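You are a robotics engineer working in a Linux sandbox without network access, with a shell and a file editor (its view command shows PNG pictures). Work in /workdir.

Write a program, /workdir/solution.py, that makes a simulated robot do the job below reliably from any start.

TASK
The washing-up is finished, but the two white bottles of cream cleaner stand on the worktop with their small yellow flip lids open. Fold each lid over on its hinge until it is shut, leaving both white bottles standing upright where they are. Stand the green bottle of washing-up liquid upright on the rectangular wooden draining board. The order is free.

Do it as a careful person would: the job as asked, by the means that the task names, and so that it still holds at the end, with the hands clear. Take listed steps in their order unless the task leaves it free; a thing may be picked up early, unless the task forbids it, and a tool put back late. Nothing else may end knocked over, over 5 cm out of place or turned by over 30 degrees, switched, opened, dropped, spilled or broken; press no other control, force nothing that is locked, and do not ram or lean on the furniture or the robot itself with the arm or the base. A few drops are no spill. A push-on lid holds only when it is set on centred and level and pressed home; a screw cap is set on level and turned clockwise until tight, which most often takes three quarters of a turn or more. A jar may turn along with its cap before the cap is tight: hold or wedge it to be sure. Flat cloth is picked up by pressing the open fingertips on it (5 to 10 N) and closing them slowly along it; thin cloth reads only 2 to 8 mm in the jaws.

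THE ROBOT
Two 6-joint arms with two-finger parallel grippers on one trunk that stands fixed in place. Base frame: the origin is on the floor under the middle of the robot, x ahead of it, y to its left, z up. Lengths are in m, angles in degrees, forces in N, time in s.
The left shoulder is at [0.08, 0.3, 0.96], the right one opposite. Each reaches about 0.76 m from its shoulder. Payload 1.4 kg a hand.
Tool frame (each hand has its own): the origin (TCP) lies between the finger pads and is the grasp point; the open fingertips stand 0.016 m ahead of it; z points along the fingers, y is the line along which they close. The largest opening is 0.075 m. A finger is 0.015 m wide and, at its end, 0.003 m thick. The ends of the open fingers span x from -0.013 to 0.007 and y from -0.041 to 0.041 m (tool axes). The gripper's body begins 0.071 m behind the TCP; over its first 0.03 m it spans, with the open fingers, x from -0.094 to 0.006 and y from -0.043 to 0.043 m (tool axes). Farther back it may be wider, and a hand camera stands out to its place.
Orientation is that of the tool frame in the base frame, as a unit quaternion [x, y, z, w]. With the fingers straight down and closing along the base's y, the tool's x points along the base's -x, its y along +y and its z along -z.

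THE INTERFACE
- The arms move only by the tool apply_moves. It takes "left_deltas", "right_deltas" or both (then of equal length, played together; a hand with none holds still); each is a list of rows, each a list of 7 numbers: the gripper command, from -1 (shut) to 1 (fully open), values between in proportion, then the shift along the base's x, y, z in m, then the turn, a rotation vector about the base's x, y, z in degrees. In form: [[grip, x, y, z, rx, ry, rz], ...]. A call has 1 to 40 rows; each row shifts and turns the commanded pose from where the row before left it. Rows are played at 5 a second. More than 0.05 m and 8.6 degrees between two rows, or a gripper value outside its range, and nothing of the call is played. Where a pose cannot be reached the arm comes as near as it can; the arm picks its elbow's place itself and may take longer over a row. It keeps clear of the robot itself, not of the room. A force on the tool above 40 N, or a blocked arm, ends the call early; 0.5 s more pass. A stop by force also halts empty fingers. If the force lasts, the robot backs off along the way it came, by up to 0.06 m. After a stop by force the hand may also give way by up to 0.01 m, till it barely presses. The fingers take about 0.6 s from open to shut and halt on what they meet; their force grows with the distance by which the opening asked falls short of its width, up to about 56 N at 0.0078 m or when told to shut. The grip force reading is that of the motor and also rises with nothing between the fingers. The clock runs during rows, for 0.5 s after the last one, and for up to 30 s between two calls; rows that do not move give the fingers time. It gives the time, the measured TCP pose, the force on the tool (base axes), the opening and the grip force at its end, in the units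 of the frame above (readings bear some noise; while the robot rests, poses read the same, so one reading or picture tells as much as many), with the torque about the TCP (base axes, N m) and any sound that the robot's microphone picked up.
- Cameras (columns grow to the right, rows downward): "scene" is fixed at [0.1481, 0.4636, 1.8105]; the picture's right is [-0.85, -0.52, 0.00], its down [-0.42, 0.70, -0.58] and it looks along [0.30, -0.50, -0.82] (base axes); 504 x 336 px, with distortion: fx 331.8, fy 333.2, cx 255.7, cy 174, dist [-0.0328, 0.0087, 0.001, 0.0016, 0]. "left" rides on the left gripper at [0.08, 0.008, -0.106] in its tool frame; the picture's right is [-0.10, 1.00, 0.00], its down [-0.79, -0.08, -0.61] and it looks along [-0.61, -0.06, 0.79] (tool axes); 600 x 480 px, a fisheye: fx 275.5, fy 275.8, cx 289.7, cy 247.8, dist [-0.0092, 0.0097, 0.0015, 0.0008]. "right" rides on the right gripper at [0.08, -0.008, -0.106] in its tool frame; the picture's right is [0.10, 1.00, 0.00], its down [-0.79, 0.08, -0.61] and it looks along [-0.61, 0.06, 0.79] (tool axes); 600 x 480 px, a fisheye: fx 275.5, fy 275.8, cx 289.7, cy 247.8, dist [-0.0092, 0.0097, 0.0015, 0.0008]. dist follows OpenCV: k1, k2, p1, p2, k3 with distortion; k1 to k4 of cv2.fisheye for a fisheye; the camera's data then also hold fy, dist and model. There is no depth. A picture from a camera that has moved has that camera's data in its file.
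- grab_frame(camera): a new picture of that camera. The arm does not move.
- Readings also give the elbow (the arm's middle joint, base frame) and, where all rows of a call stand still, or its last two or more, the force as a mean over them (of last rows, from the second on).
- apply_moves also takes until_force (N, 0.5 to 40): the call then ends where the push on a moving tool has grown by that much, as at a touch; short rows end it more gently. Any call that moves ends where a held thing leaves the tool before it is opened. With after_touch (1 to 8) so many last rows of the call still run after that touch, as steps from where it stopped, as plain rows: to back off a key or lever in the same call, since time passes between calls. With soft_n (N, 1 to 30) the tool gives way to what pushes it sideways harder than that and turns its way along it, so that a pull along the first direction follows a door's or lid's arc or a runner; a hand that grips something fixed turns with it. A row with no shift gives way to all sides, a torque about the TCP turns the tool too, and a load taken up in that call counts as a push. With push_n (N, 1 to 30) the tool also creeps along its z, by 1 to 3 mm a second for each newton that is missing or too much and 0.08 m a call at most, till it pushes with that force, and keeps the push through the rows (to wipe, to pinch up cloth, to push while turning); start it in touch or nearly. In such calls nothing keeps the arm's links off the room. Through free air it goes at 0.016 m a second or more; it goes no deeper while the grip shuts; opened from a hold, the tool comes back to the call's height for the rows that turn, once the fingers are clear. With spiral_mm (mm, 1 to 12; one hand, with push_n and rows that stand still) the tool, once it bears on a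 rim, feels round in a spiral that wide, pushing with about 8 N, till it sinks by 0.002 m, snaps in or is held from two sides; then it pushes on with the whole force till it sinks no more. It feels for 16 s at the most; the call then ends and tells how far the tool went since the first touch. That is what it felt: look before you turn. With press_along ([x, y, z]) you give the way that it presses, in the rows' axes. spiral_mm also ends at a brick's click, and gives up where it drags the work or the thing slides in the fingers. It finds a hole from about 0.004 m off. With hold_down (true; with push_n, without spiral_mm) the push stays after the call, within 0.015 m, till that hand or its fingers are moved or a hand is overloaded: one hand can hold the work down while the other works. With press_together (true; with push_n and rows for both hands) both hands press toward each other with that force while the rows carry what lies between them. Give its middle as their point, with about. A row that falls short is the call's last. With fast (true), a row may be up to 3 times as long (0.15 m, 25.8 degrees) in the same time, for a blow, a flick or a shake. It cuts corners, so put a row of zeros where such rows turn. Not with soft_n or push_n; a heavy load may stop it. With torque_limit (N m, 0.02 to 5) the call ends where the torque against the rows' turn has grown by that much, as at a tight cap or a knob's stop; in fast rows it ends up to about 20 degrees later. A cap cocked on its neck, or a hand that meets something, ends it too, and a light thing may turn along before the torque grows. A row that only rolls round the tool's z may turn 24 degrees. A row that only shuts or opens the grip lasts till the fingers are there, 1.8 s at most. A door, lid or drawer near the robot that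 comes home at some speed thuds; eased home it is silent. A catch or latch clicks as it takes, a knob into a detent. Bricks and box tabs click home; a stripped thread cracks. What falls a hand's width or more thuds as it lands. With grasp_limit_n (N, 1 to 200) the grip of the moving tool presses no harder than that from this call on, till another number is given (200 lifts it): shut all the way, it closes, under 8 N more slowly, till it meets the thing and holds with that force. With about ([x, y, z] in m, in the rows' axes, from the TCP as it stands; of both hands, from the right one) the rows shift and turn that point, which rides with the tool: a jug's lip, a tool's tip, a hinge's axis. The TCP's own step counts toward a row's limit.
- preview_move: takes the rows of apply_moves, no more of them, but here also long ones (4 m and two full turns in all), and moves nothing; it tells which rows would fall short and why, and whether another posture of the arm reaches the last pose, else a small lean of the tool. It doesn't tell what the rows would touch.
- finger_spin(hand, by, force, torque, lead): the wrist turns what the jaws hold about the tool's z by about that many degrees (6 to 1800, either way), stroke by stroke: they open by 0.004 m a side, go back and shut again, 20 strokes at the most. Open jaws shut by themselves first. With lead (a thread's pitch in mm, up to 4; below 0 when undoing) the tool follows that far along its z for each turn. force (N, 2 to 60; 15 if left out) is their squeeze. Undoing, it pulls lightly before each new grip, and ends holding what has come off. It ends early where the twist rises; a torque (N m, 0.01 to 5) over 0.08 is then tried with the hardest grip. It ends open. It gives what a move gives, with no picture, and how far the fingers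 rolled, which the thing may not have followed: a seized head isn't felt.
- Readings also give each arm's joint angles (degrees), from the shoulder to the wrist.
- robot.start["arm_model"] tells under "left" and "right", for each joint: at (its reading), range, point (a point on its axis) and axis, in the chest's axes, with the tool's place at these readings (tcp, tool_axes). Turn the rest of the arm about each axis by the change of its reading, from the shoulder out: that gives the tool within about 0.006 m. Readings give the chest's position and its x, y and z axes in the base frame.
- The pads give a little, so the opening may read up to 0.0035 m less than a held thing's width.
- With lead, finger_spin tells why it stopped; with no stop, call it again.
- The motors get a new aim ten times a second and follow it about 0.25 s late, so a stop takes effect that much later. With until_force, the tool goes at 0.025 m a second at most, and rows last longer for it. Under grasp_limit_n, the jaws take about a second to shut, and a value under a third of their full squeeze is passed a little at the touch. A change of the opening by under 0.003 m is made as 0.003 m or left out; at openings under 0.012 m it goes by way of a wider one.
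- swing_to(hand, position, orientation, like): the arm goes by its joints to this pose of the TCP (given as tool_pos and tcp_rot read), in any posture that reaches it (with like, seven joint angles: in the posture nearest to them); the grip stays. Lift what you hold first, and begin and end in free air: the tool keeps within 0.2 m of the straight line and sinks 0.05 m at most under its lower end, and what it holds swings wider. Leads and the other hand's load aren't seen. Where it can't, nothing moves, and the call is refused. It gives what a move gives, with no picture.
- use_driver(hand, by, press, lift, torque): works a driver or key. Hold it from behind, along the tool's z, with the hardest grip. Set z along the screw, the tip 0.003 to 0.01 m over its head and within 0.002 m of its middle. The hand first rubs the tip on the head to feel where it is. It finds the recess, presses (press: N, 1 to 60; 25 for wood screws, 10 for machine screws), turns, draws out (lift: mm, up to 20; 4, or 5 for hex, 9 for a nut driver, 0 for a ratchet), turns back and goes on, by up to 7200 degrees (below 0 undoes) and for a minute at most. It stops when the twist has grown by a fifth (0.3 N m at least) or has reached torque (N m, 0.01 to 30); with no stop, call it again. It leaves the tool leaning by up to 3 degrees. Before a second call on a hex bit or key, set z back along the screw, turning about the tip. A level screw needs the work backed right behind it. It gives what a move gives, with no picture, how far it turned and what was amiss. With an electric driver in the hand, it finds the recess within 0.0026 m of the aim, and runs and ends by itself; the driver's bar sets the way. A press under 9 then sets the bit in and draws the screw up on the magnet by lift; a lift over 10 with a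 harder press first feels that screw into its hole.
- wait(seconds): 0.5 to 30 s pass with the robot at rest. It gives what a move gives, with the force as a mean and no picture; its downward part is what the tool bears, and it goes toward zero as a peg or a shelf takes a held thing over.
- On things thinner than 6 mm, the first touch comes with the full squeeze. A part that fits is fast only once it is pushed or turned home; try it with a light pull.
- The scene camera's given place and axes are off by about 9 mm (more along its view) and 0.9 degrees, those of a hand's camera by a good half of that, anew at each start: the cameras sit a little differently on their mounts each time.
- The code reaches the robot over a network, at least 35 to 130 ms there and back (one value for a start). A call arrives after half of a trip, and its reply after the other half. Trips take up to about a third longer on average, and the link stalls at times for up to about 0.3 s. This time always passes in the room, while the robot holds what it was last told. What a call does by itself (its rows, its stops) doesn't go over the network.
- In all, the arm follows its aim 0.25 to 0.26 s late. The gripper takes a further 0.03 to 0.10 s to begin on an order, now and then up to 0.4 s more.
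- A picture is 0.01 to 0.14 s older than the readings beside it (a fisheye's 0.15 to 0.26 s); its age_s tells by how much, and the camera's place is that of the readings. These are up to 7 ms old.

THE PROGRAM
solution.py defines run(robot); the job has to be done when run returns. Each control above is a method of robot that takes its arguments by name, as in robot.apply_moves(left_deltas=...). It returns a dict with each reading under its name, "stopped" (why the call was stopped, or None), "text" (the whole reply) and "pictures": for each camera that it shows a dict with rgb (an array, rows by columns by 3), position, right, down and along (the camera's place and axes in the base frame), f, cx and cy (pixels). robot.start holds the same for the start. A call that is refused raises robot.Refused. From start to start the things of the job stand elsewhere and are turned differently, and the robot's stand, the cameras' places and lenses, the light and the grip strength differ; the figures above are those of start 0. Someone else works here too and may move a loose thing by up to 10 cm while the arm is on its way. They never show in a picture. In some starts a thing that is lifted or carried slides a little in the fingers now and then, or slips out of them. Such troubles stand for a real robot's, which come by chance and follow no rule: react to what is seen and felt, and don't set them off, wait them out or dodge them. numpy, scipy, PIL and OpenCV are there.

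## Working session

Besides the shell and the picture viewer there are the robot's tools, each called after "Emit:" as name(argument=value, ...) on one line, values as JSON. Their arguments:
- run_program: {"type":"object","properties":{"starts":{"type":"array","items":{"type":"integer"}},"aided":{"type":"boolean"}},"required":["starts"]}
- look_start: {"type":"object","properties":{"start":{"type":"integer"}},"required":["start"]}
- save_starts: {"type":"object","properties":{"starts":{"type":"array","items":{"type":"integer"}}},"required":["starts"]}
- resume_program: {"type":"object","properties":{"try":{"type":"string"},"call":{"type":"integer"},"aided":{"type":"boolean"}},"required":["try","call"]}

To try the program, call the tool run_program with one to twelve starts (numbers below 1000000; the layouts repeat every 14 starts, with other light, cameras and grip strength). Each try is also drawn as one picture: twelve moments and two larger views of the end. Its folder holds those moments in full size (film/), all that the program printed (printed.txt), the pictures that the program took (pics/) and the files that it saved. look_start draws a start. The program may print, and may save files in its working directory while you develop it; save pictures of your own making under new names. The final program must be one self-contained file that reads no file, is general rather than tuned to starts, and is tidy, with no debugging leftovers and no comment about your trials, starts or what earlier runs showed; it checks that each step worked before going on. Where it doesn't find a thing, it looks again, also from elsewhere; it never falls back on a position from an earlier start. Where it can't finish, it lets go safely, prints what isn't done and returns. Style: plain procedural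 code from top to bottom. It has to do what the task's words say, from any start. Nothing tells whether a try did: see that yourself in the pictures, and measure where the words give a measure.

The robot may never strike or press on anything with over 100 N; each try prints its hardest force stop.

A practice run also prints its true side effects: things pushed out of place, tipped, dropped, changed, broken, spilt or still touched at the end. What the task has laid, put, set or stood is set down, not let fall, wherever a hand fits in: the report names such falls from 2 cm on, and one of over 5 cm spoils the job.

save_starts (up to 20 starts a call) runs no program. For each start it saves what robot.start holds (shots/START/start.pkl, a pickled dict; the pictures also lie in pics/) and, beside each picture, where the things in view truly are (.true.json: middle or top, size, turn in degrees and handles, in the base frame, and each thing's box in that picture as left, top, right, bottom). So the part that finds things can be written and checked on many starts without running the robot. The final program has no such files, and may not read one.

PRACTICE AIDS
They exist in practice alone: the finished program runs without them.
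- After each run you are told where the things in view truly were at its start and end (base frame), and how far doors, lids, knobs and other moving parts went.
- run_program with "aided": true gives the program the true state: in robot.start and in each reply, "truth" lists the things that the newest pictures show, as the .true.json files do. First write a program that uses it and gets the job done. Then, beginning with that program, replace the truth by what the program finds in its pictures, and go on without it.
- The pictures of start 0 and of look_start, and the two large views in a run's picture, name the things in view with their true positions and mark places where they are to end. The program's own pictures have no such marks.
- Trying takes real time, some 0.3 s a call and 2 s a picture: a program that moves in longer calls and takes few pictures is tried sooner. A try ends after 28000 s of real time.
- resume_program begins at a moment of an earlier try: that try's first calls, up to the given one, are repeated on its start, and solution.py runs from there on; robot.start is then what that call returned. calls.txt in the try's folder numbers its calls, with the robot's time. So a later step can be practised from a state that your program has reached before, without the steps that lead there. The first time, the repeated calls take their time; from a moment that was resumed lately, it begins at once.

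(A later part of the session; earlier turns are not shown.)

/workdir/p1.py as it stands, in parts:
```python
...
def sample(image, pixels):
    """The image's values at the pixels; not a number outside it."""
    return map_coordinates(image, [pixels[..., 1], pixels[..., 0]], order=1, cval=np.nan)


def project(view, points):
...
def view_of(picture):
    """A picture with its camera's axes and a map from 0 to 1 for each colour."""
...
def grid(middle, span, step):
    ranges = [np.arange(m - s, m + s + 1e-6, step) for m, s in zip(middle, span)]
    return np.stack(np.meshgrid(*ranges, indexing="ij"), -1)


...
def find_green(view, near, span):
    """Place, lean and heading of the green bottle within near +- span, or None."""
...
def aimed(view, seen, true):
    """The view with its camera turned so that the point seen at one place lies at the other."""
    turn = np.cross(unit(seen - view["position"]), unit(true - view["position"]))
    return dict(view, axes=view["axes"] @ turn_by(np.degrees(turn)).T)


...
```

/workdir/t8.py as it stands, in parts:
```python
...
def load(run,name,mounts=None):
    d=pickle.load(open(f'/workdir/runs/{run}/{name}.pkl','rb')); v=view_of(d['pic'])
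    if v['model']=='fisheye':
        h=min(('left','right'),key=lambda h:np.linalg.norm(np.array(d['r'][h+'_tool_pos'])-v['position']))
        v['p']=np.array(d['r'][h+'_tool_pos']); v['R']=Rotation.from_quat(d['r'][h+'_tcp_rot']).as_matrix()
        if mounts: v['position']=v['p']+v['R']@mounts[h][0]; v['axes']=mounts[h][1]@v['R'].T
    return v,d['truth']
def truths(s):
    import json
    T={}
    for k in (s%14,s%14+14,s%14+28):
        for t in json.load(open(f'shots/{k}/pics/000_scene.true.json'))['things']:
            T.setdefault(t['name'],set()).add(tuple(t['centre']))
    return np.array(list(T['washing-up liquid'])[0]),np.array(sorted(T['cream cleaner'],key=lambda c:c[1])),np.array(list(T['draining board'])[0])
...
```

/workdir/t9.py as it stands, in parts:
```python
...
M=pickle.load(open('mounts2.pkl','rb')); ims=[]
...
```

View /workdir/tmp/m.png

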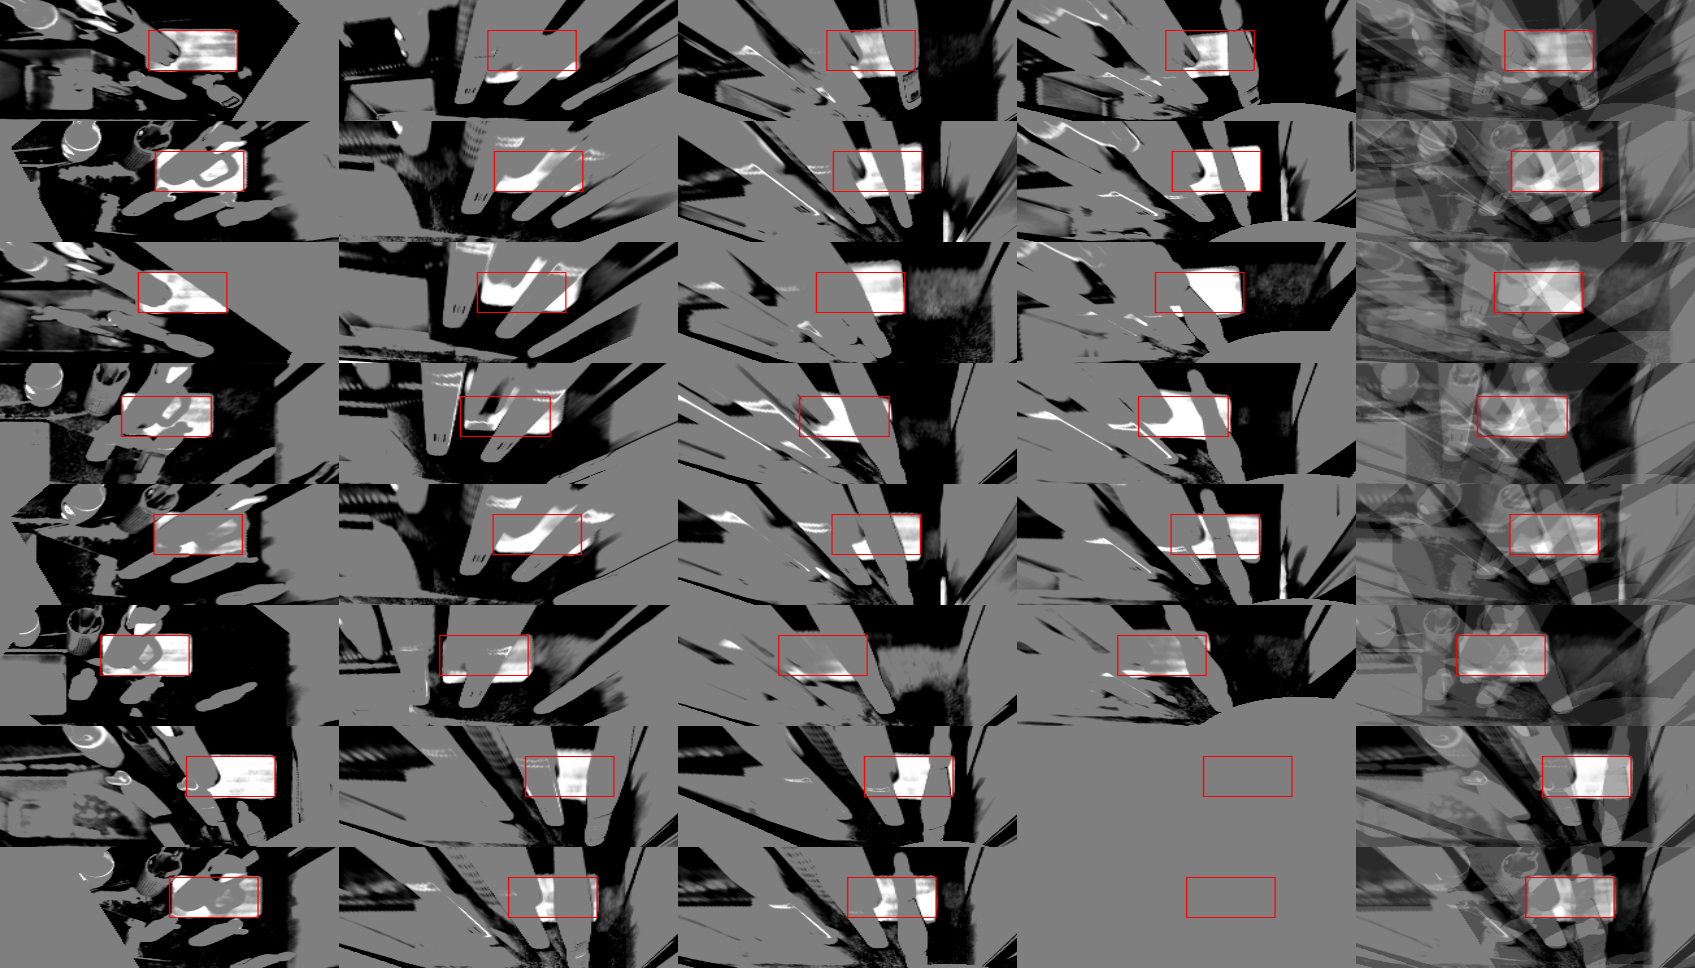

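```bash
cd /workdir && cat > t12.py <<'E'
from t9 import *
import os
rows=[]
def stat(v,P):
    im=cv2.GaussianBlur(v['rgb'].astype(np.float32),(0,0),0.8); uv=project(v,P); c=np.stack([sample(im[...,i],uv) for i in range(3)],-1); return c[np.isfinite(c).all(1)]
def add(tag,v,B):
    c=stat(v,grid(B+[0,-0.07,0.01],[0.07,0.07,0],0.005).reshape(-1,3)); r,g,b=c.T; k=(r>b+8)&(r>g)&((g-b)/(r+12)<0.5)
    if k.sum()<100: return
    c=c[k]; r,g,b=c.T
    rows.append((tag,np.percentile((r-b)/(r+12),[25,50,90]),np.percentile(g/(r+1),[10,50,90]),np.percentile((g-b)/(r+12),[50,90]),np.median(r)))
ok=0;errs=[]
for s in range(60):
    if s==48: continue
    v=view_of(pickle.load(open(f'shots/{s}/start.pkl','rb'))['pictures']['scene']); G,W,B=truths(s); G[2]=1.096
    f=find_green(v,[0.55,-0.1,1.096],[.3,.6,0])
    if f: v=aimed(v,f[0][:3]-0.1*UP,G-0.1*UP); errs.append((s,round(f[1],2),np.round((f[0][:2]-G[:2])*1000).astype(int).tolist()))
    else: errs.append((s,None))
    add(f's{s}',v,B)
print(errs)
for s in (1,3,4,6,7,8,10,11,12,13):
    G,W,B=truths(s); G[2]=1.096
    for n in('homeL','homeR','b0'):
        v,_=load(f'004_start{s}',n,M[s]); f=find_green(v,[0.55,-0.1,1.096],[.3,.6,.06])
        if f: add(f'{n}{s}',aimed(v,f[0][:3]-0.1*UP,G-0.1*UP),B)
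rows.sort(key=lambda r:r[1][1])
for r in rows[:8]+rows[-4:]: print(*r)
print(max(r[2][1] for r in rows),min(r[2][1] for r in rows),min(r[4] for r in rows))
E
python3 t12.py | sed 's/np.float64//g'
```

```text
[(0, (0.32), [-19, 4]), (1, (0.21), [4, 5]), (2, (0.29), [24, -49]), (3, (0.28), [20, 8]), (4, (0.3), [-22, -2]), (5, (0.19), [22, 4]), (6, (0.11), [-34, 92]), (7, (0.26), [13, 7]), (8, (0.35), [0, -32]), (9, (0.21), [-17, -7]), (10, (0.31), [13, 0]), (11, (0.28), [3, -1]), (12, (0.25), [-2, -7]), (13, (0.23), [-10, 2]), (14, (0.29), [-5, 14]), (15, (0.25), [-4, 30]), (16, (0.21), [4, -3]), (17, (0.34), [-3, 14]), (18, (0.34), [2, 42]), (19, (0.34), [-1, -2]), (20, None), (21, (0.19), [9, -3]), (22, (0.34), [-9, 5]), (23, None), (24, (0.27), [3, 9]), (25, (0.29), [-14, 0]), (26, (0.34), [-7, -7]), (27, (0.18), [-20, 16]), (28, (0.22), [0, 16]), (29, (0.22), [15, -11]), (30, (0.25), [-2, 34]), (31, (0.28), [-25, 9]), (32, (0.34), [-25, -3]), (33, (0.18), [-11, 5]), (34, (0.16), [-20, 26]), (35, (0.19), [-10, -16]), (36, (0.29), [-11, -7]), (37, (0.23), [14, 3]), (38, (0.27), [-5, -7]), (39, (0.32), [-5, 24]), (40, (0.24), [14, 9]), (41, (0.18), [-3, -7]), (42, (0.36), [10, -15]), (43, (0.11), [13, -6]), (44, (0.29), [9, 4]), (45, (0.27), [10, 7]), (46, (0.34), [10, 33]), (47, (0.24), [-4, 9]), (49, (0.25), [-4, -7]), (50, (0.3), [-9, -16]), (51, (0.24), [-17, 10]), (52, (0.31), [17, -26]), (53, (0.31), [-17, 4]), (54, (0.31), [0, 0]), (55, (0.13), [-8, -12]), (56, (0.23), [-15, -27]), (57, (0.26), [-17, -24]), (58, (0.27), [14, 13]), (59, (0.32), [-9, 17])]
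s0 [0.1591 0.1819 0.2477] [0.8566 0.9067 0.9322] [0.0964 0.1208] 188.35284
s30 [0.1557 0.1952 0.2484] [0.8565 0.8981 0.936 ] [0.1054 0.12  ] 152.14835
homeL1 [0.1648 0.2176 0.4409] [0.8808 0.9334 0.9801] [0.1633 0.3737] 146.66228
s38 [0.1958 0.2252 0.2867] [0.7947 0.8359 0.8729] [0.0798 0.1007] 165.2735
s58 [0.2144 0.2317 0.2724] [0.832  0.8733 0.8974] [0.1197 0.1363] 145.77489
s24 [0.2024 0.2348 0.2887] [0.8389 0.8686 0.9121] [0.1204 0.1437] 165.99812
s13 [0.2189 0.2437 0.2831] [0.8145 0.8382 0.8801] [0.0964 0.1148] 178.30559
homeR11 [0.2376 0.2439 0.2679] [0.8448 0.8672 0.8887] [0.124  0.1321] 192.8729
s15 [0.3406 0.3545 0.3823] [0.7726 0.7917 0.8129] [0.1652 0.1769] 173.6317
b07 [0.3768 0.398  0.4505] [0.6939 0.7427 0.7951] [0.1626 0.1706] 166.96388
b04 [0.3946 0.4122 0.4345] [0.7166 0.7373 0.8274] [0.1754 0.1831] 133.33644
s23 [0.3933 0.4494 0.4851] [0.6679 0.6997 0.7736] [0.1857 0.1962] 111.679306
0.9333785176277161 0.6997194886207581 111.679306
```

```bash
cd /workdir && ls
```

```text
base.py
cam.py
e1.py
e2.py
e3.py
e4.py
e5.py
e6.py
e7.py
e8.py
e9.py
fingerfit.py
kin.py
mont.py
mounts.pkl
mounts2.pkl
mp.py
p1.py
pics
runs
shape.pkl
shapefit.py
shots
solution.py
start0
t1.py
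t10.py
t11.py
t12.py
t2.py
t3.py
t4.py
t5.py
t6.py
t7.py
t8.py
t9.py
tmp
vis.py
```

```bash
cd /workdir && cat p1.py
```

```text
"""Stands the washing-up liquid on the draining board and shuts the two flip lids."""
import cv2
import numpy as np
from scipy.ndimage import map_coordinates
from scipy.spatial import ConvexHull
from scipy.spatial.transform import Rotation

UP = np.array([0.0, 0.0, 1.0])
WORKTOP = 0.90
BOARD = np.array([0.34, 0.20, 0.02])

# A bottle's place is the middle of the top of its neck (green) or of its collar (white).
GREEN_HEIGHT = 0.196
WHITE_HEIGHT = 0.205
CAP_RADIUS = 0.0191
HINGE = np.array([-0.02, 0.0, 0.002])

# Sections through the green bottle: depth below its place, half width, half thickness.
GREEN_SECTIONS = np.array([
    [0.196, 0.0317, 0.0194], [0.193, 0.0382, 0.0244], [0.166, 0.0396, 0.0250],
    [0.146, 0.0373, 0.0213], [0.123, 0.0342, 0.0195], [0.096, 0.0392, 0.0249],
    [0.081, 0.0396, 0.0246], [0.066, 0.0377, 0.0240], [0.046, 0.0290, 0.0188],
    [0.026, 0.0199, 0.0162], [0.011, 0.0133, 0.0129], [0.000, 0.0116, 0.0120]])

# Outline of a finger as its hand's camera sees it, in tool axes from the pad's face.
FINGER = np.array([
    [-0.0395, 0.0, -0.03], [-0.0057, 0.0, 0.0175], [0.0069, 0.0, 0.016],
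    [0.0069, 0.0024, 0.016], [0.0084, 0.0062, -0.0126], [0.0084, 0.0177, -0.04]])

# What a white bottle shows: (colour, present or not, weight, points). A point is given from
# the bottle's place as (toward the camera, sideways, up) and is mirrored to the other side.
COLLAR = [
    ("yellow", True, 1.0, [(.018, .004, -.004), (.018, .004, -.011),
                           (.012, .015, -.004), (.012, .015, -.011)]),
    ("yellow", False, 1.0, [(0, .023, -.005), (0, .023, -.011), (0, .028, -.011)]),
    ("pale", True, 1.0, [(.018, .004, -.019), (.013, .012, -.021), (.02, .008, -.03)])]
BODY = [
    ("pale", True, 0.8, [(.02, .012, -.05), (.02, .012, -.1), (.02, .012, -.14)]),
    ("pale", True, 0.5, [(.022, .01, -.196)]),
    ("pale", False, 0.3, [(.045, .01, -.21)])]


# ---------------------------------------------------------------- pictures

def unit(vectors):
    return vectors / (np.linalg.norm(vectors, axis=-1, keepdims=True) + 1e-12)


def turn_by(vector):
    """Rotation matrix of a rotation vector in degrees."""
    return Rotation.from_rotvec(vector, degrees=True).as_matrix()


def ramp(values, low, high):
    return np.clip((values - low) / (high - low), 0, 1)


def sample(image, pixels):
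    """The image's values at the pixels; not a number outside it."""
    return map_coordinates(image, [pixels[..., 1], pixels[..., 0]], order=1, cval=np.nan)


def project(view, points):
    x, y, z = np.moveaxis((points - view["position"]) @ view["axes"].T, -1, 0)
    k = view["dist"]
    if view["model"] == "fisheye":
        radius = np.hypot(x, y) + 1e-12
        angle = np.arctan2(radius, z)
        scale = angle * np.polyval([k[3], k[2], k[1], k[0], 1], angle ** 2) / radius
    else:
        scale = np.polyval([k[1], k[0], 1], (x * x + y * y) / z ** 2) / z
    return np.stack([x * scale * view["f"] + view["cx"], y * scale * view["fy"] + view["cy"]], -1)


def view_of(picture):
    """A picture with its camera's axes and a map from 0 to 1 for each colour."""
    r, g, b = np.moveaxis(cv2.GaussianBlur(picture["rgb"].astype(np.float32), (0, 0), 0.8), 2, 0)
    top = np.maximum(r, np.maximum(g, b))
    green = ramp((g - np.maximum(r, 0.3 * r + 0.7 * b)) / (g + 12), 0.05, 0.15)
    yellow = ramp((np.minimum(r, g) - b) / (top + 12), 0.26, 0.40)
    pale = ramp(top, 70, 110) * (1 - yellow) * (1 - green)
    wood = (ramp((r - b) / (r + 12), 0.22, 0.32) * ramp(g / (r + 1), 0.88, 0.82)
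            * ramp((g - b) / (r + 12), 0.45, 0.35) * ramp(r, 45, 65))
    dark = ramp(top, 115, 85) * ramp((r - b) / (r + 12), 0.20, 0.10) * (1 - green)
    axes = np.array([picture["right"], picture["down"], picture["along"]])
    return dict(picture, axes=axes, green=green, yellow=yellow, pale=pale, wood=wood, dark=dark)


def solve(misfit, start, spread, widths):
    """Robust least squares that keeps near the start; widths are the inlier bands in turn."""
    start, spread = np.array(start, float), np.array(spread, float)
    values = start.copy()
    for width in np.repeat(widths, 2):
        errors = misfit(values)
        slopes = np.array([(misfit(values + d / 100) - errors) * 100 for d in np.diag(spread)])
        weights = 1 / (width + errors ** 2 / width) ** 2
        normal = (slopes * weights) @ slopes.T + np.eye(len(values))
        pull = (start - values) / spread - slopes @ (weights * errors)
        values += spread * np.linalg.solve(normal, pull)
    return values, misfit(values)


def camera_mount(view, position, axes, opening):
    """Place and axes of a hand's camera in its tool frame, from the open fingers' outline."""
    origin, frame = (view["position"] - position) @ axes, view["axes"] @ axes
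    points, ways = [], []
    for side in (1, -1):
        corners = FINGER * [1, side, 1] + [0, side * opening / 2, 0]
        for a, b, count in zip(corners, corners[1:], (14, 3, 2, 10, 12)):
            points += [a + (b - a) * (i + 0.5) / count for i in range(count)]
            ways += [side * (b - a)] * count
    points, ways = np.array(points), np.array(ways)
    grey = cv2.GaussianBlur(view["rgb"].max(2).astype(np.float32), (0, 0), 0.8)
    soft = cv2.GaussianBlur(np.sqrt(grey), (0, 0), 2)

    def camera(error):
        return dict(view, position=origin + error[:3] @ frame, axes=frame @ turn_by(error[3:]).T)

    def outline(error):
        trial = camera(error)
        pixels = project(trial, points)
        along = unit(project(trial, points + ways / 100) - pixels)
        return pixels, along[:, ::-1] * [1, -1]

    def contrast(error):
        pixels, out = outline(error)
        rise = sample(soft, pixels + 5 * out) - sample(soft, pixels - 5 * out)
        return np.nansum(np.minimum(rise, 3))

    across, deep = np.linspace(-0.018, 0.018, 13), np.linspace(-0.042, 0.042, 15)
    error = max((np.array([x, y, z, 0, 0, 0]) for x in across for y in across for z in deep),
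                key=contrast)
    for reach in (10, 6, 3):
        pixels, out = outline(error)
        steps = np.arange(-reach, reach, 0.1)[:, None, None]
        rise = np.nan_to_num(sample(grey, pixels + (steps + 1) * out)
                             - sample(grey, pixels + (steps - 1) * out))
        edges, clear = pixels + steps[rise.argmax(0), 0] * out, rise.max(0) > 8
        error, left = solve(lambda e: ((outline(e)[0] - edges) * out).sum(1)[clear], error,
                            [0.02, 0.02, 0.03, 0.2, 0.2, 0.2], (reach / 2, reach / 4))
    found = camera(error)
    return (found["position"], found["axes"]), np.sum(np.abs(left) < 1) / len(points)


# ---------------------------------------------------------------- finding things

def grid(middle, span, step):
    ranges = [np.arange(m - s, m + s + 1e-6, step) for m, s in zip(middle, span)]
    return np.stack(np.meshgrid(*ranges, indexing="ij"), -1)


def probe(view, colour, places, points):
    """The colour's map at points given from each place as (toward the camera, sideways, up)."""
    toward = unit((view["position"] - places) * [1, 1, 0])
    frames = np.stack([toward, np.cross(UP, toward), np.tile(UP, (len(places), 1))], 1)
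    points = np.vstack([points, np.array(points) * [1, -1, 1]])
    return sample(view[colour], project(view, places[:, None] + points @ frames))


def likeness(view, pattern, places):
    """How well, from 0 to 1, the view shows the pattern at each of the places."""
    likely = sample(view["yellow"], project(view, places - 0.007 * UP)) > 0.5
    scores = likely.astype(float)
    for colour, present, weight, points in pattern:
        shown = probe(view, colour, places[likely], points)
        agreement = np.nan_to_num(shown if present else 1 - shown, nan=0.6).mean(1)
        scores[likely] *= 1 - weight * (1 - agreement)
    return scores


def edge_points(view, mask):
    """The rims of a mask's patches, to a fraction of a pixel."""
    mask = mask.astype(np.uint8)
    rims = cv2.findContours(mask, cv2.RETR_EXTERNAL, cv2.CHAIN_APPROX_NONE)[0]
    pixels = np.vstack(rims)[:, 0].astype(float)
    soft = cv2.GaussianBlur(mask.astype(np.float32), (0, 0), 1.5)
    out = unit(np.stack([sample(soft, pixels - d) - sample(soft, pixels + d) for d in np.eye(2)], 1))
    steps = np.arange(-3, 4.1, 0.5)
    lines = pixels + steps[:, None, None] * np.nan_to_num(out)
    shades = np.stack([sample(view["rgb"][..., i].astype(np.float32), lines) for i in range(3)], -1)
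    change = shades[-1] - shades[0]
    passed = np.clip(((shades - shades[0]) * change).sum(2) / ((change ** 2).sum(1) + 1e-6), 0, 1)
    edges = pixels + (steps[-1] - 0.25 * (passed[1:] + passed[:-1]).sum(0))[:, None] * out
    return edges[np.isfinite(edges).all(1)]


def ring(a, b, height, x=0.0):
    angles = np.linspace(0, 2 * np.pi, 32, endpoint=False)
    return np.c_[x + a * np.cos(angles), b * np.sin(angles), np.full(32, height)]


def drum(radius, low, high, x=0.0):
    return np.vstack([ring(radius, radius, low, x), ring(radius, radius, high, x)])


def green_shape(values, from_above):
    """Convex pieces of the green body, and the white cap where it hides some of them."""
    rings = [ring(a, b, -depth) for depth, a, b in GREEN_SECTIONS]
    pieces = [np.vstack(rings[i:j + 1]) for i, j in ((0, 4), (4, 5), (5, 9), (9, 10), (10, 11))]
    return pieces, [drum(0.0145, 0, 0.016)] if from_above else []


def cap_shape(values, from_above):
    """Collar and lid of a white bottle, and the neck where it hides some of them."""
    lid = drum(CAP_RADIUS, -0.0018, 0.0076, 0.0194) @ turn_by([0, -values[6], 0]).T + HINGE
    return [drum(CAP_RADIUS, -0.0139, -0.0006), lid], [] if from_above else [drum(0.0185, -0.04, -0.0139)]


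def frame_of(values):
    """Axes of a fitted thing; its values are place, lean about x and y, heading, lid angle."""
    return turn_by([values[3], values[4], 0]) @ turn_by(values[5] * UP)


def outline_distance(view, shape, values, pixels):
    """How far the pixels lie outside what is visible of the shape."""
    frame = frame_of(values)

    def beyond(piece):
        sides = ConvexHull(project(view, values[:3] + piece @ frame.T)).equations
        return (pixels @ sides[:, :2].T + sides[:, 2]).max(1)

    pieces, covers = shape(values, view["position"][2] > values[2])
    distance = np.min([beyond(piece) for piece in pieces], 0)
    return np.max([distance] + [-beyond(cover) for cover in covers], 0)


def fit(view, edges, shape, start, spread, slack):
    """Fits the shape to edge points up to slack (m) off; also gives the length that agrees."""
    start = np.array(start, float)
    pixel = np.linalg.norm(start[:3] - view["position"]) / view["f"]
    edges = edges[np.abs(outline_distance(view, shape, start, edges)) < 2 * slack / pixel]
    widths = np.geomspace(slack / pixel, 0.8, 5)
    values, left = solve(lambda v: outline_distance(view, shape, v, edges), start, spread, widths)
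    pixel = np.linalg.norm(values[:3] - view["position"]) / view["f"]
    return values, np.sum(np.abs(left) < 1.5) * pixel


def find_green(view, near, span):
    """Place, lean and heading of the green bottle within near +- span, or None."""
    places = grid(near, span, 0.006).reshape(-1, 3)
    places = places[sample(view["green"], project(view, places - 0.04 * UP)) > 0.5]
    if not len(places):
        return None
    depths = np.linspace(0.004, GREEN_HEIGHT - 0.002, 20)
    widths = np.interp(depths, GREEN_SECTIONS[::-1, 0], GREEN_SECTIONS[::-1, 1:].mean(1))
    points = [(0.5 * w, share * w, -d) for d, w in zip(depths, widths) for share in (0.25, 0.75)]
    label = np.tile(np.repeat(depths > 0.1, 2), 2)
    evidence = 2 * probe(view, "green", places, points) - 1 + label * probe(view, "pale", places, points)
    overlap = np.nansum(evidence, 1) / ((places - view["position"]) ** 2).sum(1)
    edges, spread = edge_points(view, view["green"] > 0.5), [0.02, 0.02, span[2] / 3 + 0.002, 0.5, 0.5, 40]
    values, length = max((fit(view, edges, green_shape, [*places[overlap.argmax()], 0, 0, heading], spread, 0.008)
                          for heading in (30, 90, 150)), key=lambda result: result[1])
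    return (values, length) if length > 0.1 else None


def find_cap(view, near, span, heading, angles):
    """Place, lean, heading and lid angle of a white bottle's cap, or None."""
    places = grid(near, span, 0.003).reshape(-1, 3)
    scores = likeness(view, COLLAR, places)
    if scores.max() < 0.4:
        return None
    best = places[scores.argmax()]
    beside = np.linalg.norm(np.cross(places - best, unit(best - view["position"])), axis=1)
    place = places[(beside < 0.01) & (scores > 0.9 * scores.max())].mean(0)
    edges, spread = edge_points(view, view["yellow"] > 0.5), [0.015, 0.015, 0.015, 3, 3, 5, 20]
    values, length = max((fit(view, edges, cap_shape, [*place, 0, 0, heading, angle], spread, 0.004)
                          for angle in angles), key=lambda result: result[1])
    return (values, length, scores.max()) if length > 0.06 else None


def aimed(view, seen, true):
    """The view with its camera turned so that the point seen at one place lies at the other."""
    turn = np.cross(unit(seen - view["position"]), unit(true - view["position"]))
    return dict(view, axes=view["axes"] @ turn_by(np.degrees(turn)).T)


def find_whites(views):
    """Places of the (up to two) white bottles on which the views agree best, from the left."""
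    places = grid([0.55, 0, WORKTOP + WHITE_HEIGHT], [0.22, 0.6, 0.016], 0.004)
    total = 0
    for view in views:
        scores = likeness(view, COLLAR + BODY, places.reshape(-1, 3)).reshape(places.shape[:3])
        total += cv2.GaussianBlur(cv2.dilate(scores.max(2), np.ones((7, 7))), (0, 0), 2) / len(views)
    places, found = places.mean(2), []
    while len(found) < 2 and total.max() > 0.2:
        found.append(places[np.unravel_index(total.argmax(), total.shape)]); print(round(total.max(),2),end=' ')
        total[np.linalg.norm(places - found[-1], axis=2) < 0.08] = 0
    print('next',round(total.max(),2),end=' ')
    return sorted(found, key=lambda place: -place[1])


def find_board(views):
    """Middle of the board and the way along it to the half that is free, or None."""
    cells = grid([0.7, 0, WORKTOP + BOARD[2] / 2], [0.3, 0.65, 0], 0.005)[:, :, 0]
    wood, dark = (np.array([np.nan_to_num(sample(view[colour], project(view, cells))) for view in views])
                  for colour in ("wood", "dark"))
    offsets = grid([0, 0, 0], [0.2, 0.2, 0], 0.005)[:, :, 0]
    ways = [turn_by(heading * UP)[0] for heading in range(0, 180, 3)]
    scores = []
    for way in ways:
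        cover = (np.abs(offsets @ way) < BOARD[0] / 2) & (np.abs(offsets @ np.cross(UP, way)) < BOARD[1] / 2)
        scores.append(cv2.filter2D((wood - dark).mean(0), -1, cover / cover.sum(), borderType=cv2.BORDER_CONSTANT))
    scores = np.array(scores)
    best = np.unravel_index(scores.argmax(), scores.shape)
    good = cells[scores[best[0]] > 0.97 * scores.max()]
    if scores.max() < 0.15:
        return None
    middle, way = good.mean(0), ways[best[0]]
    bare = [wood.max(0)[np.linalg.norm(cells - middle - side * 0.085 * way, axis=2) < 0.07].mean() for side in (1, -1)]
    print('board',round(scores.max(),2),np.round(np.ptp(good,axis=0)[:2],3),np.round(bare,2),end=' ')
    global DBG; DBG=(wood-dark)
    return middle, way if bare[0] > bare[1] else -way
```

```bash
cd /workdir && cat base.py && cat e9.py && cat kin.py
```

```text
import numpy as np, cv2, pickle, time
from scipy.spatial.transform import Rotation as Rot
np.set_printoptions(precision=4,suppress=True,linewidth=170)
S={}
def ori(yaw,dip,roll=0):
    R0=np.array([[0,0,1],[0,1,0],[-1,0,0]],float)
    return Rot.from_euler('ZY',[yaw,dip],degrees=True).as_matrix()@R0@Rot.from_euler('z',roll,degrees=True).as_matrix()
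def init(robot):
    S['robot']=robot; S['r']=robot.start; S['grip']={'left':1,'right':1}; S['n']=0; S['log']=[]
def pose(h):
    r=S['r']; return np.array(r[h+'_tool_pos']),Rot.from_quat(r[h+'_tcp_rot']).as_matrix()
def show(h,tag=''):
    r=S['r']; p,R=pose(h)
    print(tag,h,'t',r['time'],'p',p,'yaw %.1f dip %.1f yz %.1f'%(np.degrees(np.arctan2(R[1,2],R[0,2])),-np.degrees(np.arcsin(R[2,2])),np.degrees(np.arcsin(R[2,1]))),'F',r[h+'_wrist_force'],'w',r[h+'_grip_width'],r[h+'_grasp_force'],'q',r[h+'_joint angles'],r['stopped'],r.get('sound',''))
def rel(h,d,rv=(0,0,0),step=0.03,grip=None,hold=0,**kw):
    d=np.array(d,float); rv=np.array(rv,float)
    if grip is not None: S['grip'][h]=grip
    n=int(max(1,np.ceil(np.linalg.norm(d)/step),np.ceil(np.linalg.norm(rv)/7)))
    g=S['grip'][h]
    rows=[[g,*(d/n),*(rv/n)] for _ in range(n)]+[[g,0,0,0,0,0,0]]*hold
    rows=[[float(v) for v in r] for r in rows]
    S['r']=S['robot'].apply_moves(**{h+'_deltas':rows},**kw)
    return S['r']
def go(h,p,R=None,**kw):
    p0,R0=pose(h)
    rv=np.zeros(3) if R is None else Rot.from_matrix(R@R0.T).as_rotvec(degrees=True)
    return rel(h,np.array(p)-p0,rv,**kw)
def snap(cam,tag):
    r=S['robot'].grab_frame(camera=cam)
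    d=dict(pic=r['pictures'][cam],truth=r.get('truth'),r={k:v for k,v in S['r'].items() if k not in('pictures','text','truth')})
    pickle.dump(d,open(f'{tag}.pkl','wb'))
    return r
def truth(name,r=None):
    return [t for t in (r or S['robot'].start)['truth'] if t['name']==name]
def gog(h,p,R=None,n=2,**kw):
    go(h,p,R,**kw)
    for i in range(n-1):
        if np.linalg.norm(pose(h)[0]-p)>0.002: go(h,p,R)
def retreat():
    for h,s in(('right',-1),('left',1)):
        p,R=pose(h)
        go(h,[p[0]-0.035,p[1],max(p[2],0.95)+0.06],ori(0,min(75,-np.degrees(np.arcsin(R[2,2]))-5)))
        p,R=pose(h)
        go(h,[min(p[0],0.40),p[1],1.12],ori(0,50))
        go(h,[0.27,s*0.28,1.14],ori(0,38),hold=1)
def fkin(m,q):
    R=np.eye(3); t=np.array([0,0,0.96]); pts=[]; axs=[]
    for i in range(7):
        p=np.array(m['point'][i]); a=np.array(m['axis'][i])
        pts.append(R@p+t); axs.append(R@a)
        Ri=Rot.from_rotvec(a*np.radians(q[i]-m['at'][i])).as_matrix()
        t=R@(p-Ri@p)+t; R=R@Ri
    return R@np.array(m['tcp'])+t, R@np.array(m['tool_axes']).T, np.array(pts), np.array(axs)
KP=np.array([80,80,80,80,10,10,10.])
def loaded(h,q,pt,F):
    m=S['robot'].start['arm_model'][h]
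    P,Q,pts,axs=fkin(m,q)
    tau=np.sum(axs*np.cross(P+Q@pt-pts,F),1)
    return fkin(m,q+np.degrees(tau/KP))[:2]
def load_step(h,q,pt,F0,F1,shift=(0,0,0),n=2,hold=0):
    rows=[]; P0,Q0=loaded(h,q,pt,np.array(F0,float))
    for i in range(1,n+1):
        P1,Q1=loaded(h,q,pt,np.array(F0)+(np.array(F1)-np.array(F0))*i/n)
        rows.append([float(v) for v in [S['grip'][h],*(P1-P0+np.array(shift)/n),*Rot.from_matrix(Q1@Q0.T).as_rotvec(degrees=True)]]); P0,Q0=P1,Q1
    S['r']=S['robot'].apply_moves(**{h+'_deltas':rows+[[S['grip'][h],0,0,0,0,0,0]]*hold})
    return S['r']
def capm(x):
    R=Rot.from_euler('y',-x[3],degrees=True).as_matrix(); piv=np.array([-0.02,0,0.002])
    lid=np.vstack([ring(.0191,.0191,-.0018,.0194),ring(.0191,.0191,.0076,.0194)])@R.T+piv
    return [np.vstack([ring(.0191,.0191,-.0139),ring(.0191,.0191,-.0006)])+x[:3],lid+x[:3]]
def look(h,mount,tag):
    c=snap(h,tag)['pictures'][h]; p,R=pose(h)
    return dict(c,position=p+R@mount[0],axes=mount[1]@R.T)
def findcap(c,guess):
    m=(yellowness(c['rgb'])>0.33).astype(np.uint8); x=np.r_[guess,120.]
    t=np.zeros(m.shape,np.uint8)
    for P in capm(x): cv2.fillConvexPoly(t,cv2.convexHull(project(c,P).astype(np.int32)),1)
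    t=t*2.0-cv2.dilate(t,np.ones((11,11)))
    sc=cv2.matchTemplate(cv2.copyMakeBorder(m.astype(np.float32),80,80,80,80,0),t.astype(np.float32),cv2.TM_CCORR)
    j,i=np.unravel_index(np.argmax(sc),sc.shape)
    x[:3]+=((i-80)*c['axes'][0]+(j-80)*c['axes'][1])/275*np.linalg.norm(guess-c['position'])
    pts=contour(c['rgb'],m,1); pts=pts[np.abs(outside(c,capm(x),pts))<12]
    x,r=solve(lambda x:outside(c,capm(x),pts),x,x.copy(),[.03,.03,.03,4])
    print('cap',x,np.mean(np.abs(r)<1.5))
    return x[:3]
def state(h,tag,C):
    r=S['r']; p,R=pose(h); T=r['truth']
    lid=[t for t in T if t['name']=='cream cleaner flip lid'][0]; b=max([t for t in T if t['name']=='cream cleaner'],key=lambda t:t['centre'][1])
    print(tag,np.round((p+R@[0.007,0,0.016]-C)*1000,1),'F',r[h+'_wrist_force'],'lid',lid['now'],lid['pivot'],'tilt',b['tilt'],r['stopped'] or '',[(k,r[k]) for k in r if k not in S['robot'].start and 'mean' not in k and 'allow' not in k] or '')

def run(robot):
    init(robot)
    W=max([np.array(t['centre']) for t in truth('cream cleaner')],key=lambda c:c[1]); C=np.r_[W[:2],1.105]
    retreat(); h='left'
    mount=calibrate([snap(h,'home')['pictures'][h]],h)
    az=np.degrees(np.arctan2(C[1]-0.3,C[0]-0.06))
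    R=ori(az-53,8); z=R[:,2]
    go(h,[0.36,C[1]+0.10,1.17],ori(az-30,15))
    go(h,C-0.10*z+[-0.03,0,0.03],R,hold=1); C=findcap(look(h,mount,'a'),C); show(h)
    pt=np.array([0.007,0,0.016]); tip=R@pt
    gog(h,C-0.05*z+[-0.05,0,0.02]-tip,R,hold=1); C=findcap(look(h,mount,'b'),C)
    rel(h,[0,0,0],grip=-0.95,hold=3)
    go(h,C+[-.065,0,.022]-tip,R,hold=1); snap(h,'c'); go(h,C+[-.02,0,.026]-tip,R,step=0.005); gog(h,C+[0.006,0,.022]-tip,R,step=0.005); state(h,'fold',C)
    snap(h,'fold')
    gog(h,C+[0.012,0,.022]-tip,R,step=0.004,hold=2); go(h,C+[0.012,0,.014]-tip,R,step=0.004,hold=2); state(h,'down',C)
    q=np.array(S['r'][h+'_joint angles'])
    for v in (0.03,0.05):
        gog(h,C+[0.011,0,.05]-tip,R,n=3,hold=1); state(h,'above',C)
        n=int(round(0.09/v)); g=S['grip'][h]
        S['r']=r=robot.apply_moves(left_deltas=[[g,0,0,-v,0,0,0]]*n+[[g,0,0,0,0,0,0]]+[[g,0,0,v,0,0,0]]*n); state(h,'tap %.2f'%v,C)
        print(r['text'][-200:])
        if [t for t in r['truth'] if t['name']=='cream cleaner flip lid'][0]['now']<1.5: break
    gog(h,C+[0.0,0,.025]-tip,R,hold=1); snap(h,'up')
    rel(h,-0.08*z,grip=1,hold=2); state(h,'back',C); snap(h,'end')
import numpy as np, pickle
from scipy.spatial.transform import Rotation as Rot
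from scipy.optimize import least_squares
D=pickle.load(open('/workdir/shots/0/start.pkl','rb'))
CH=np.array([0,0,0.96])
def fk(side,q,model=None):
    m=(model or D['arm_model'])[side]
    R=np.eye(3); t=np.zeros(3); pts=[]
    for i in range(7):
        p=np.array(m['point'][i]); a=np.array(m['axis'][i])
        pts.append(R@p+t+CH)
        if not a.any(): continue
        Ri=Rot.from_rotvec(a/np.linalg.norm(a)*np.radians(q[i]-m['at'][i])).as_matrix()
        t=R@(p-Ri@p)+t; R=R@Ri
    return R@np.array(m['tcp'])+t+CH, R@np.array(m['tool_axes']).T, pts
def ori(yaw,dip,roll=0):
    # tool z points at azimuth yaw, dip degrees below level
    R0=np.array([[0,0,1],[0,1,0],[-1,0,0]],float)
    return Rot.from_euler('ZY',[yaw,dip],degrees=True).as_matrix()@R0@Rot.from_euler('z',roll,degrees=True).as_matrix()
def ik(side,p,R,q0=None):
    m=D['arm_model'][side]; idx=[0,1,3,4,5,6]
    lo=np.array([m['range'][i][0] for i in idx]); hi=np.array([m['range'][i][1] for i in idx])
    def full(x):
        q=np.zeros(7); q[idx]=x; return q
    def f(x):
        P,Q,_=fk(side,full(x))
        return np.r_[P-p,0.2*Rot.from_matrix(Q@R.T).as_rotvec()]
    r=least_squares(f,np.array([0,0,110,20,90,0.]) if q0 is None else np.array(q0)[idx],bounds=(lo,hi))
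    return full(r.x),np.linalg.norm(r.fun)
if __name__=='__main__':
    np.set_printoptions(precision=3,suppress=True,linewidth=150)
    for dip in (0,15,25,35,45,60,75,90):
        for z in (1.0,1.1,1.2,1.3):
            ok=[x for x in np.arange(0.1,0.9,0.02) if ik('right',np.array([x,-0.3,z]),ori(0,dip))[1]<5e-4]
            print(dip,z,(round(min(ok),2),round(max(ok),2)) if ok else None,end='   ')
        print()
```

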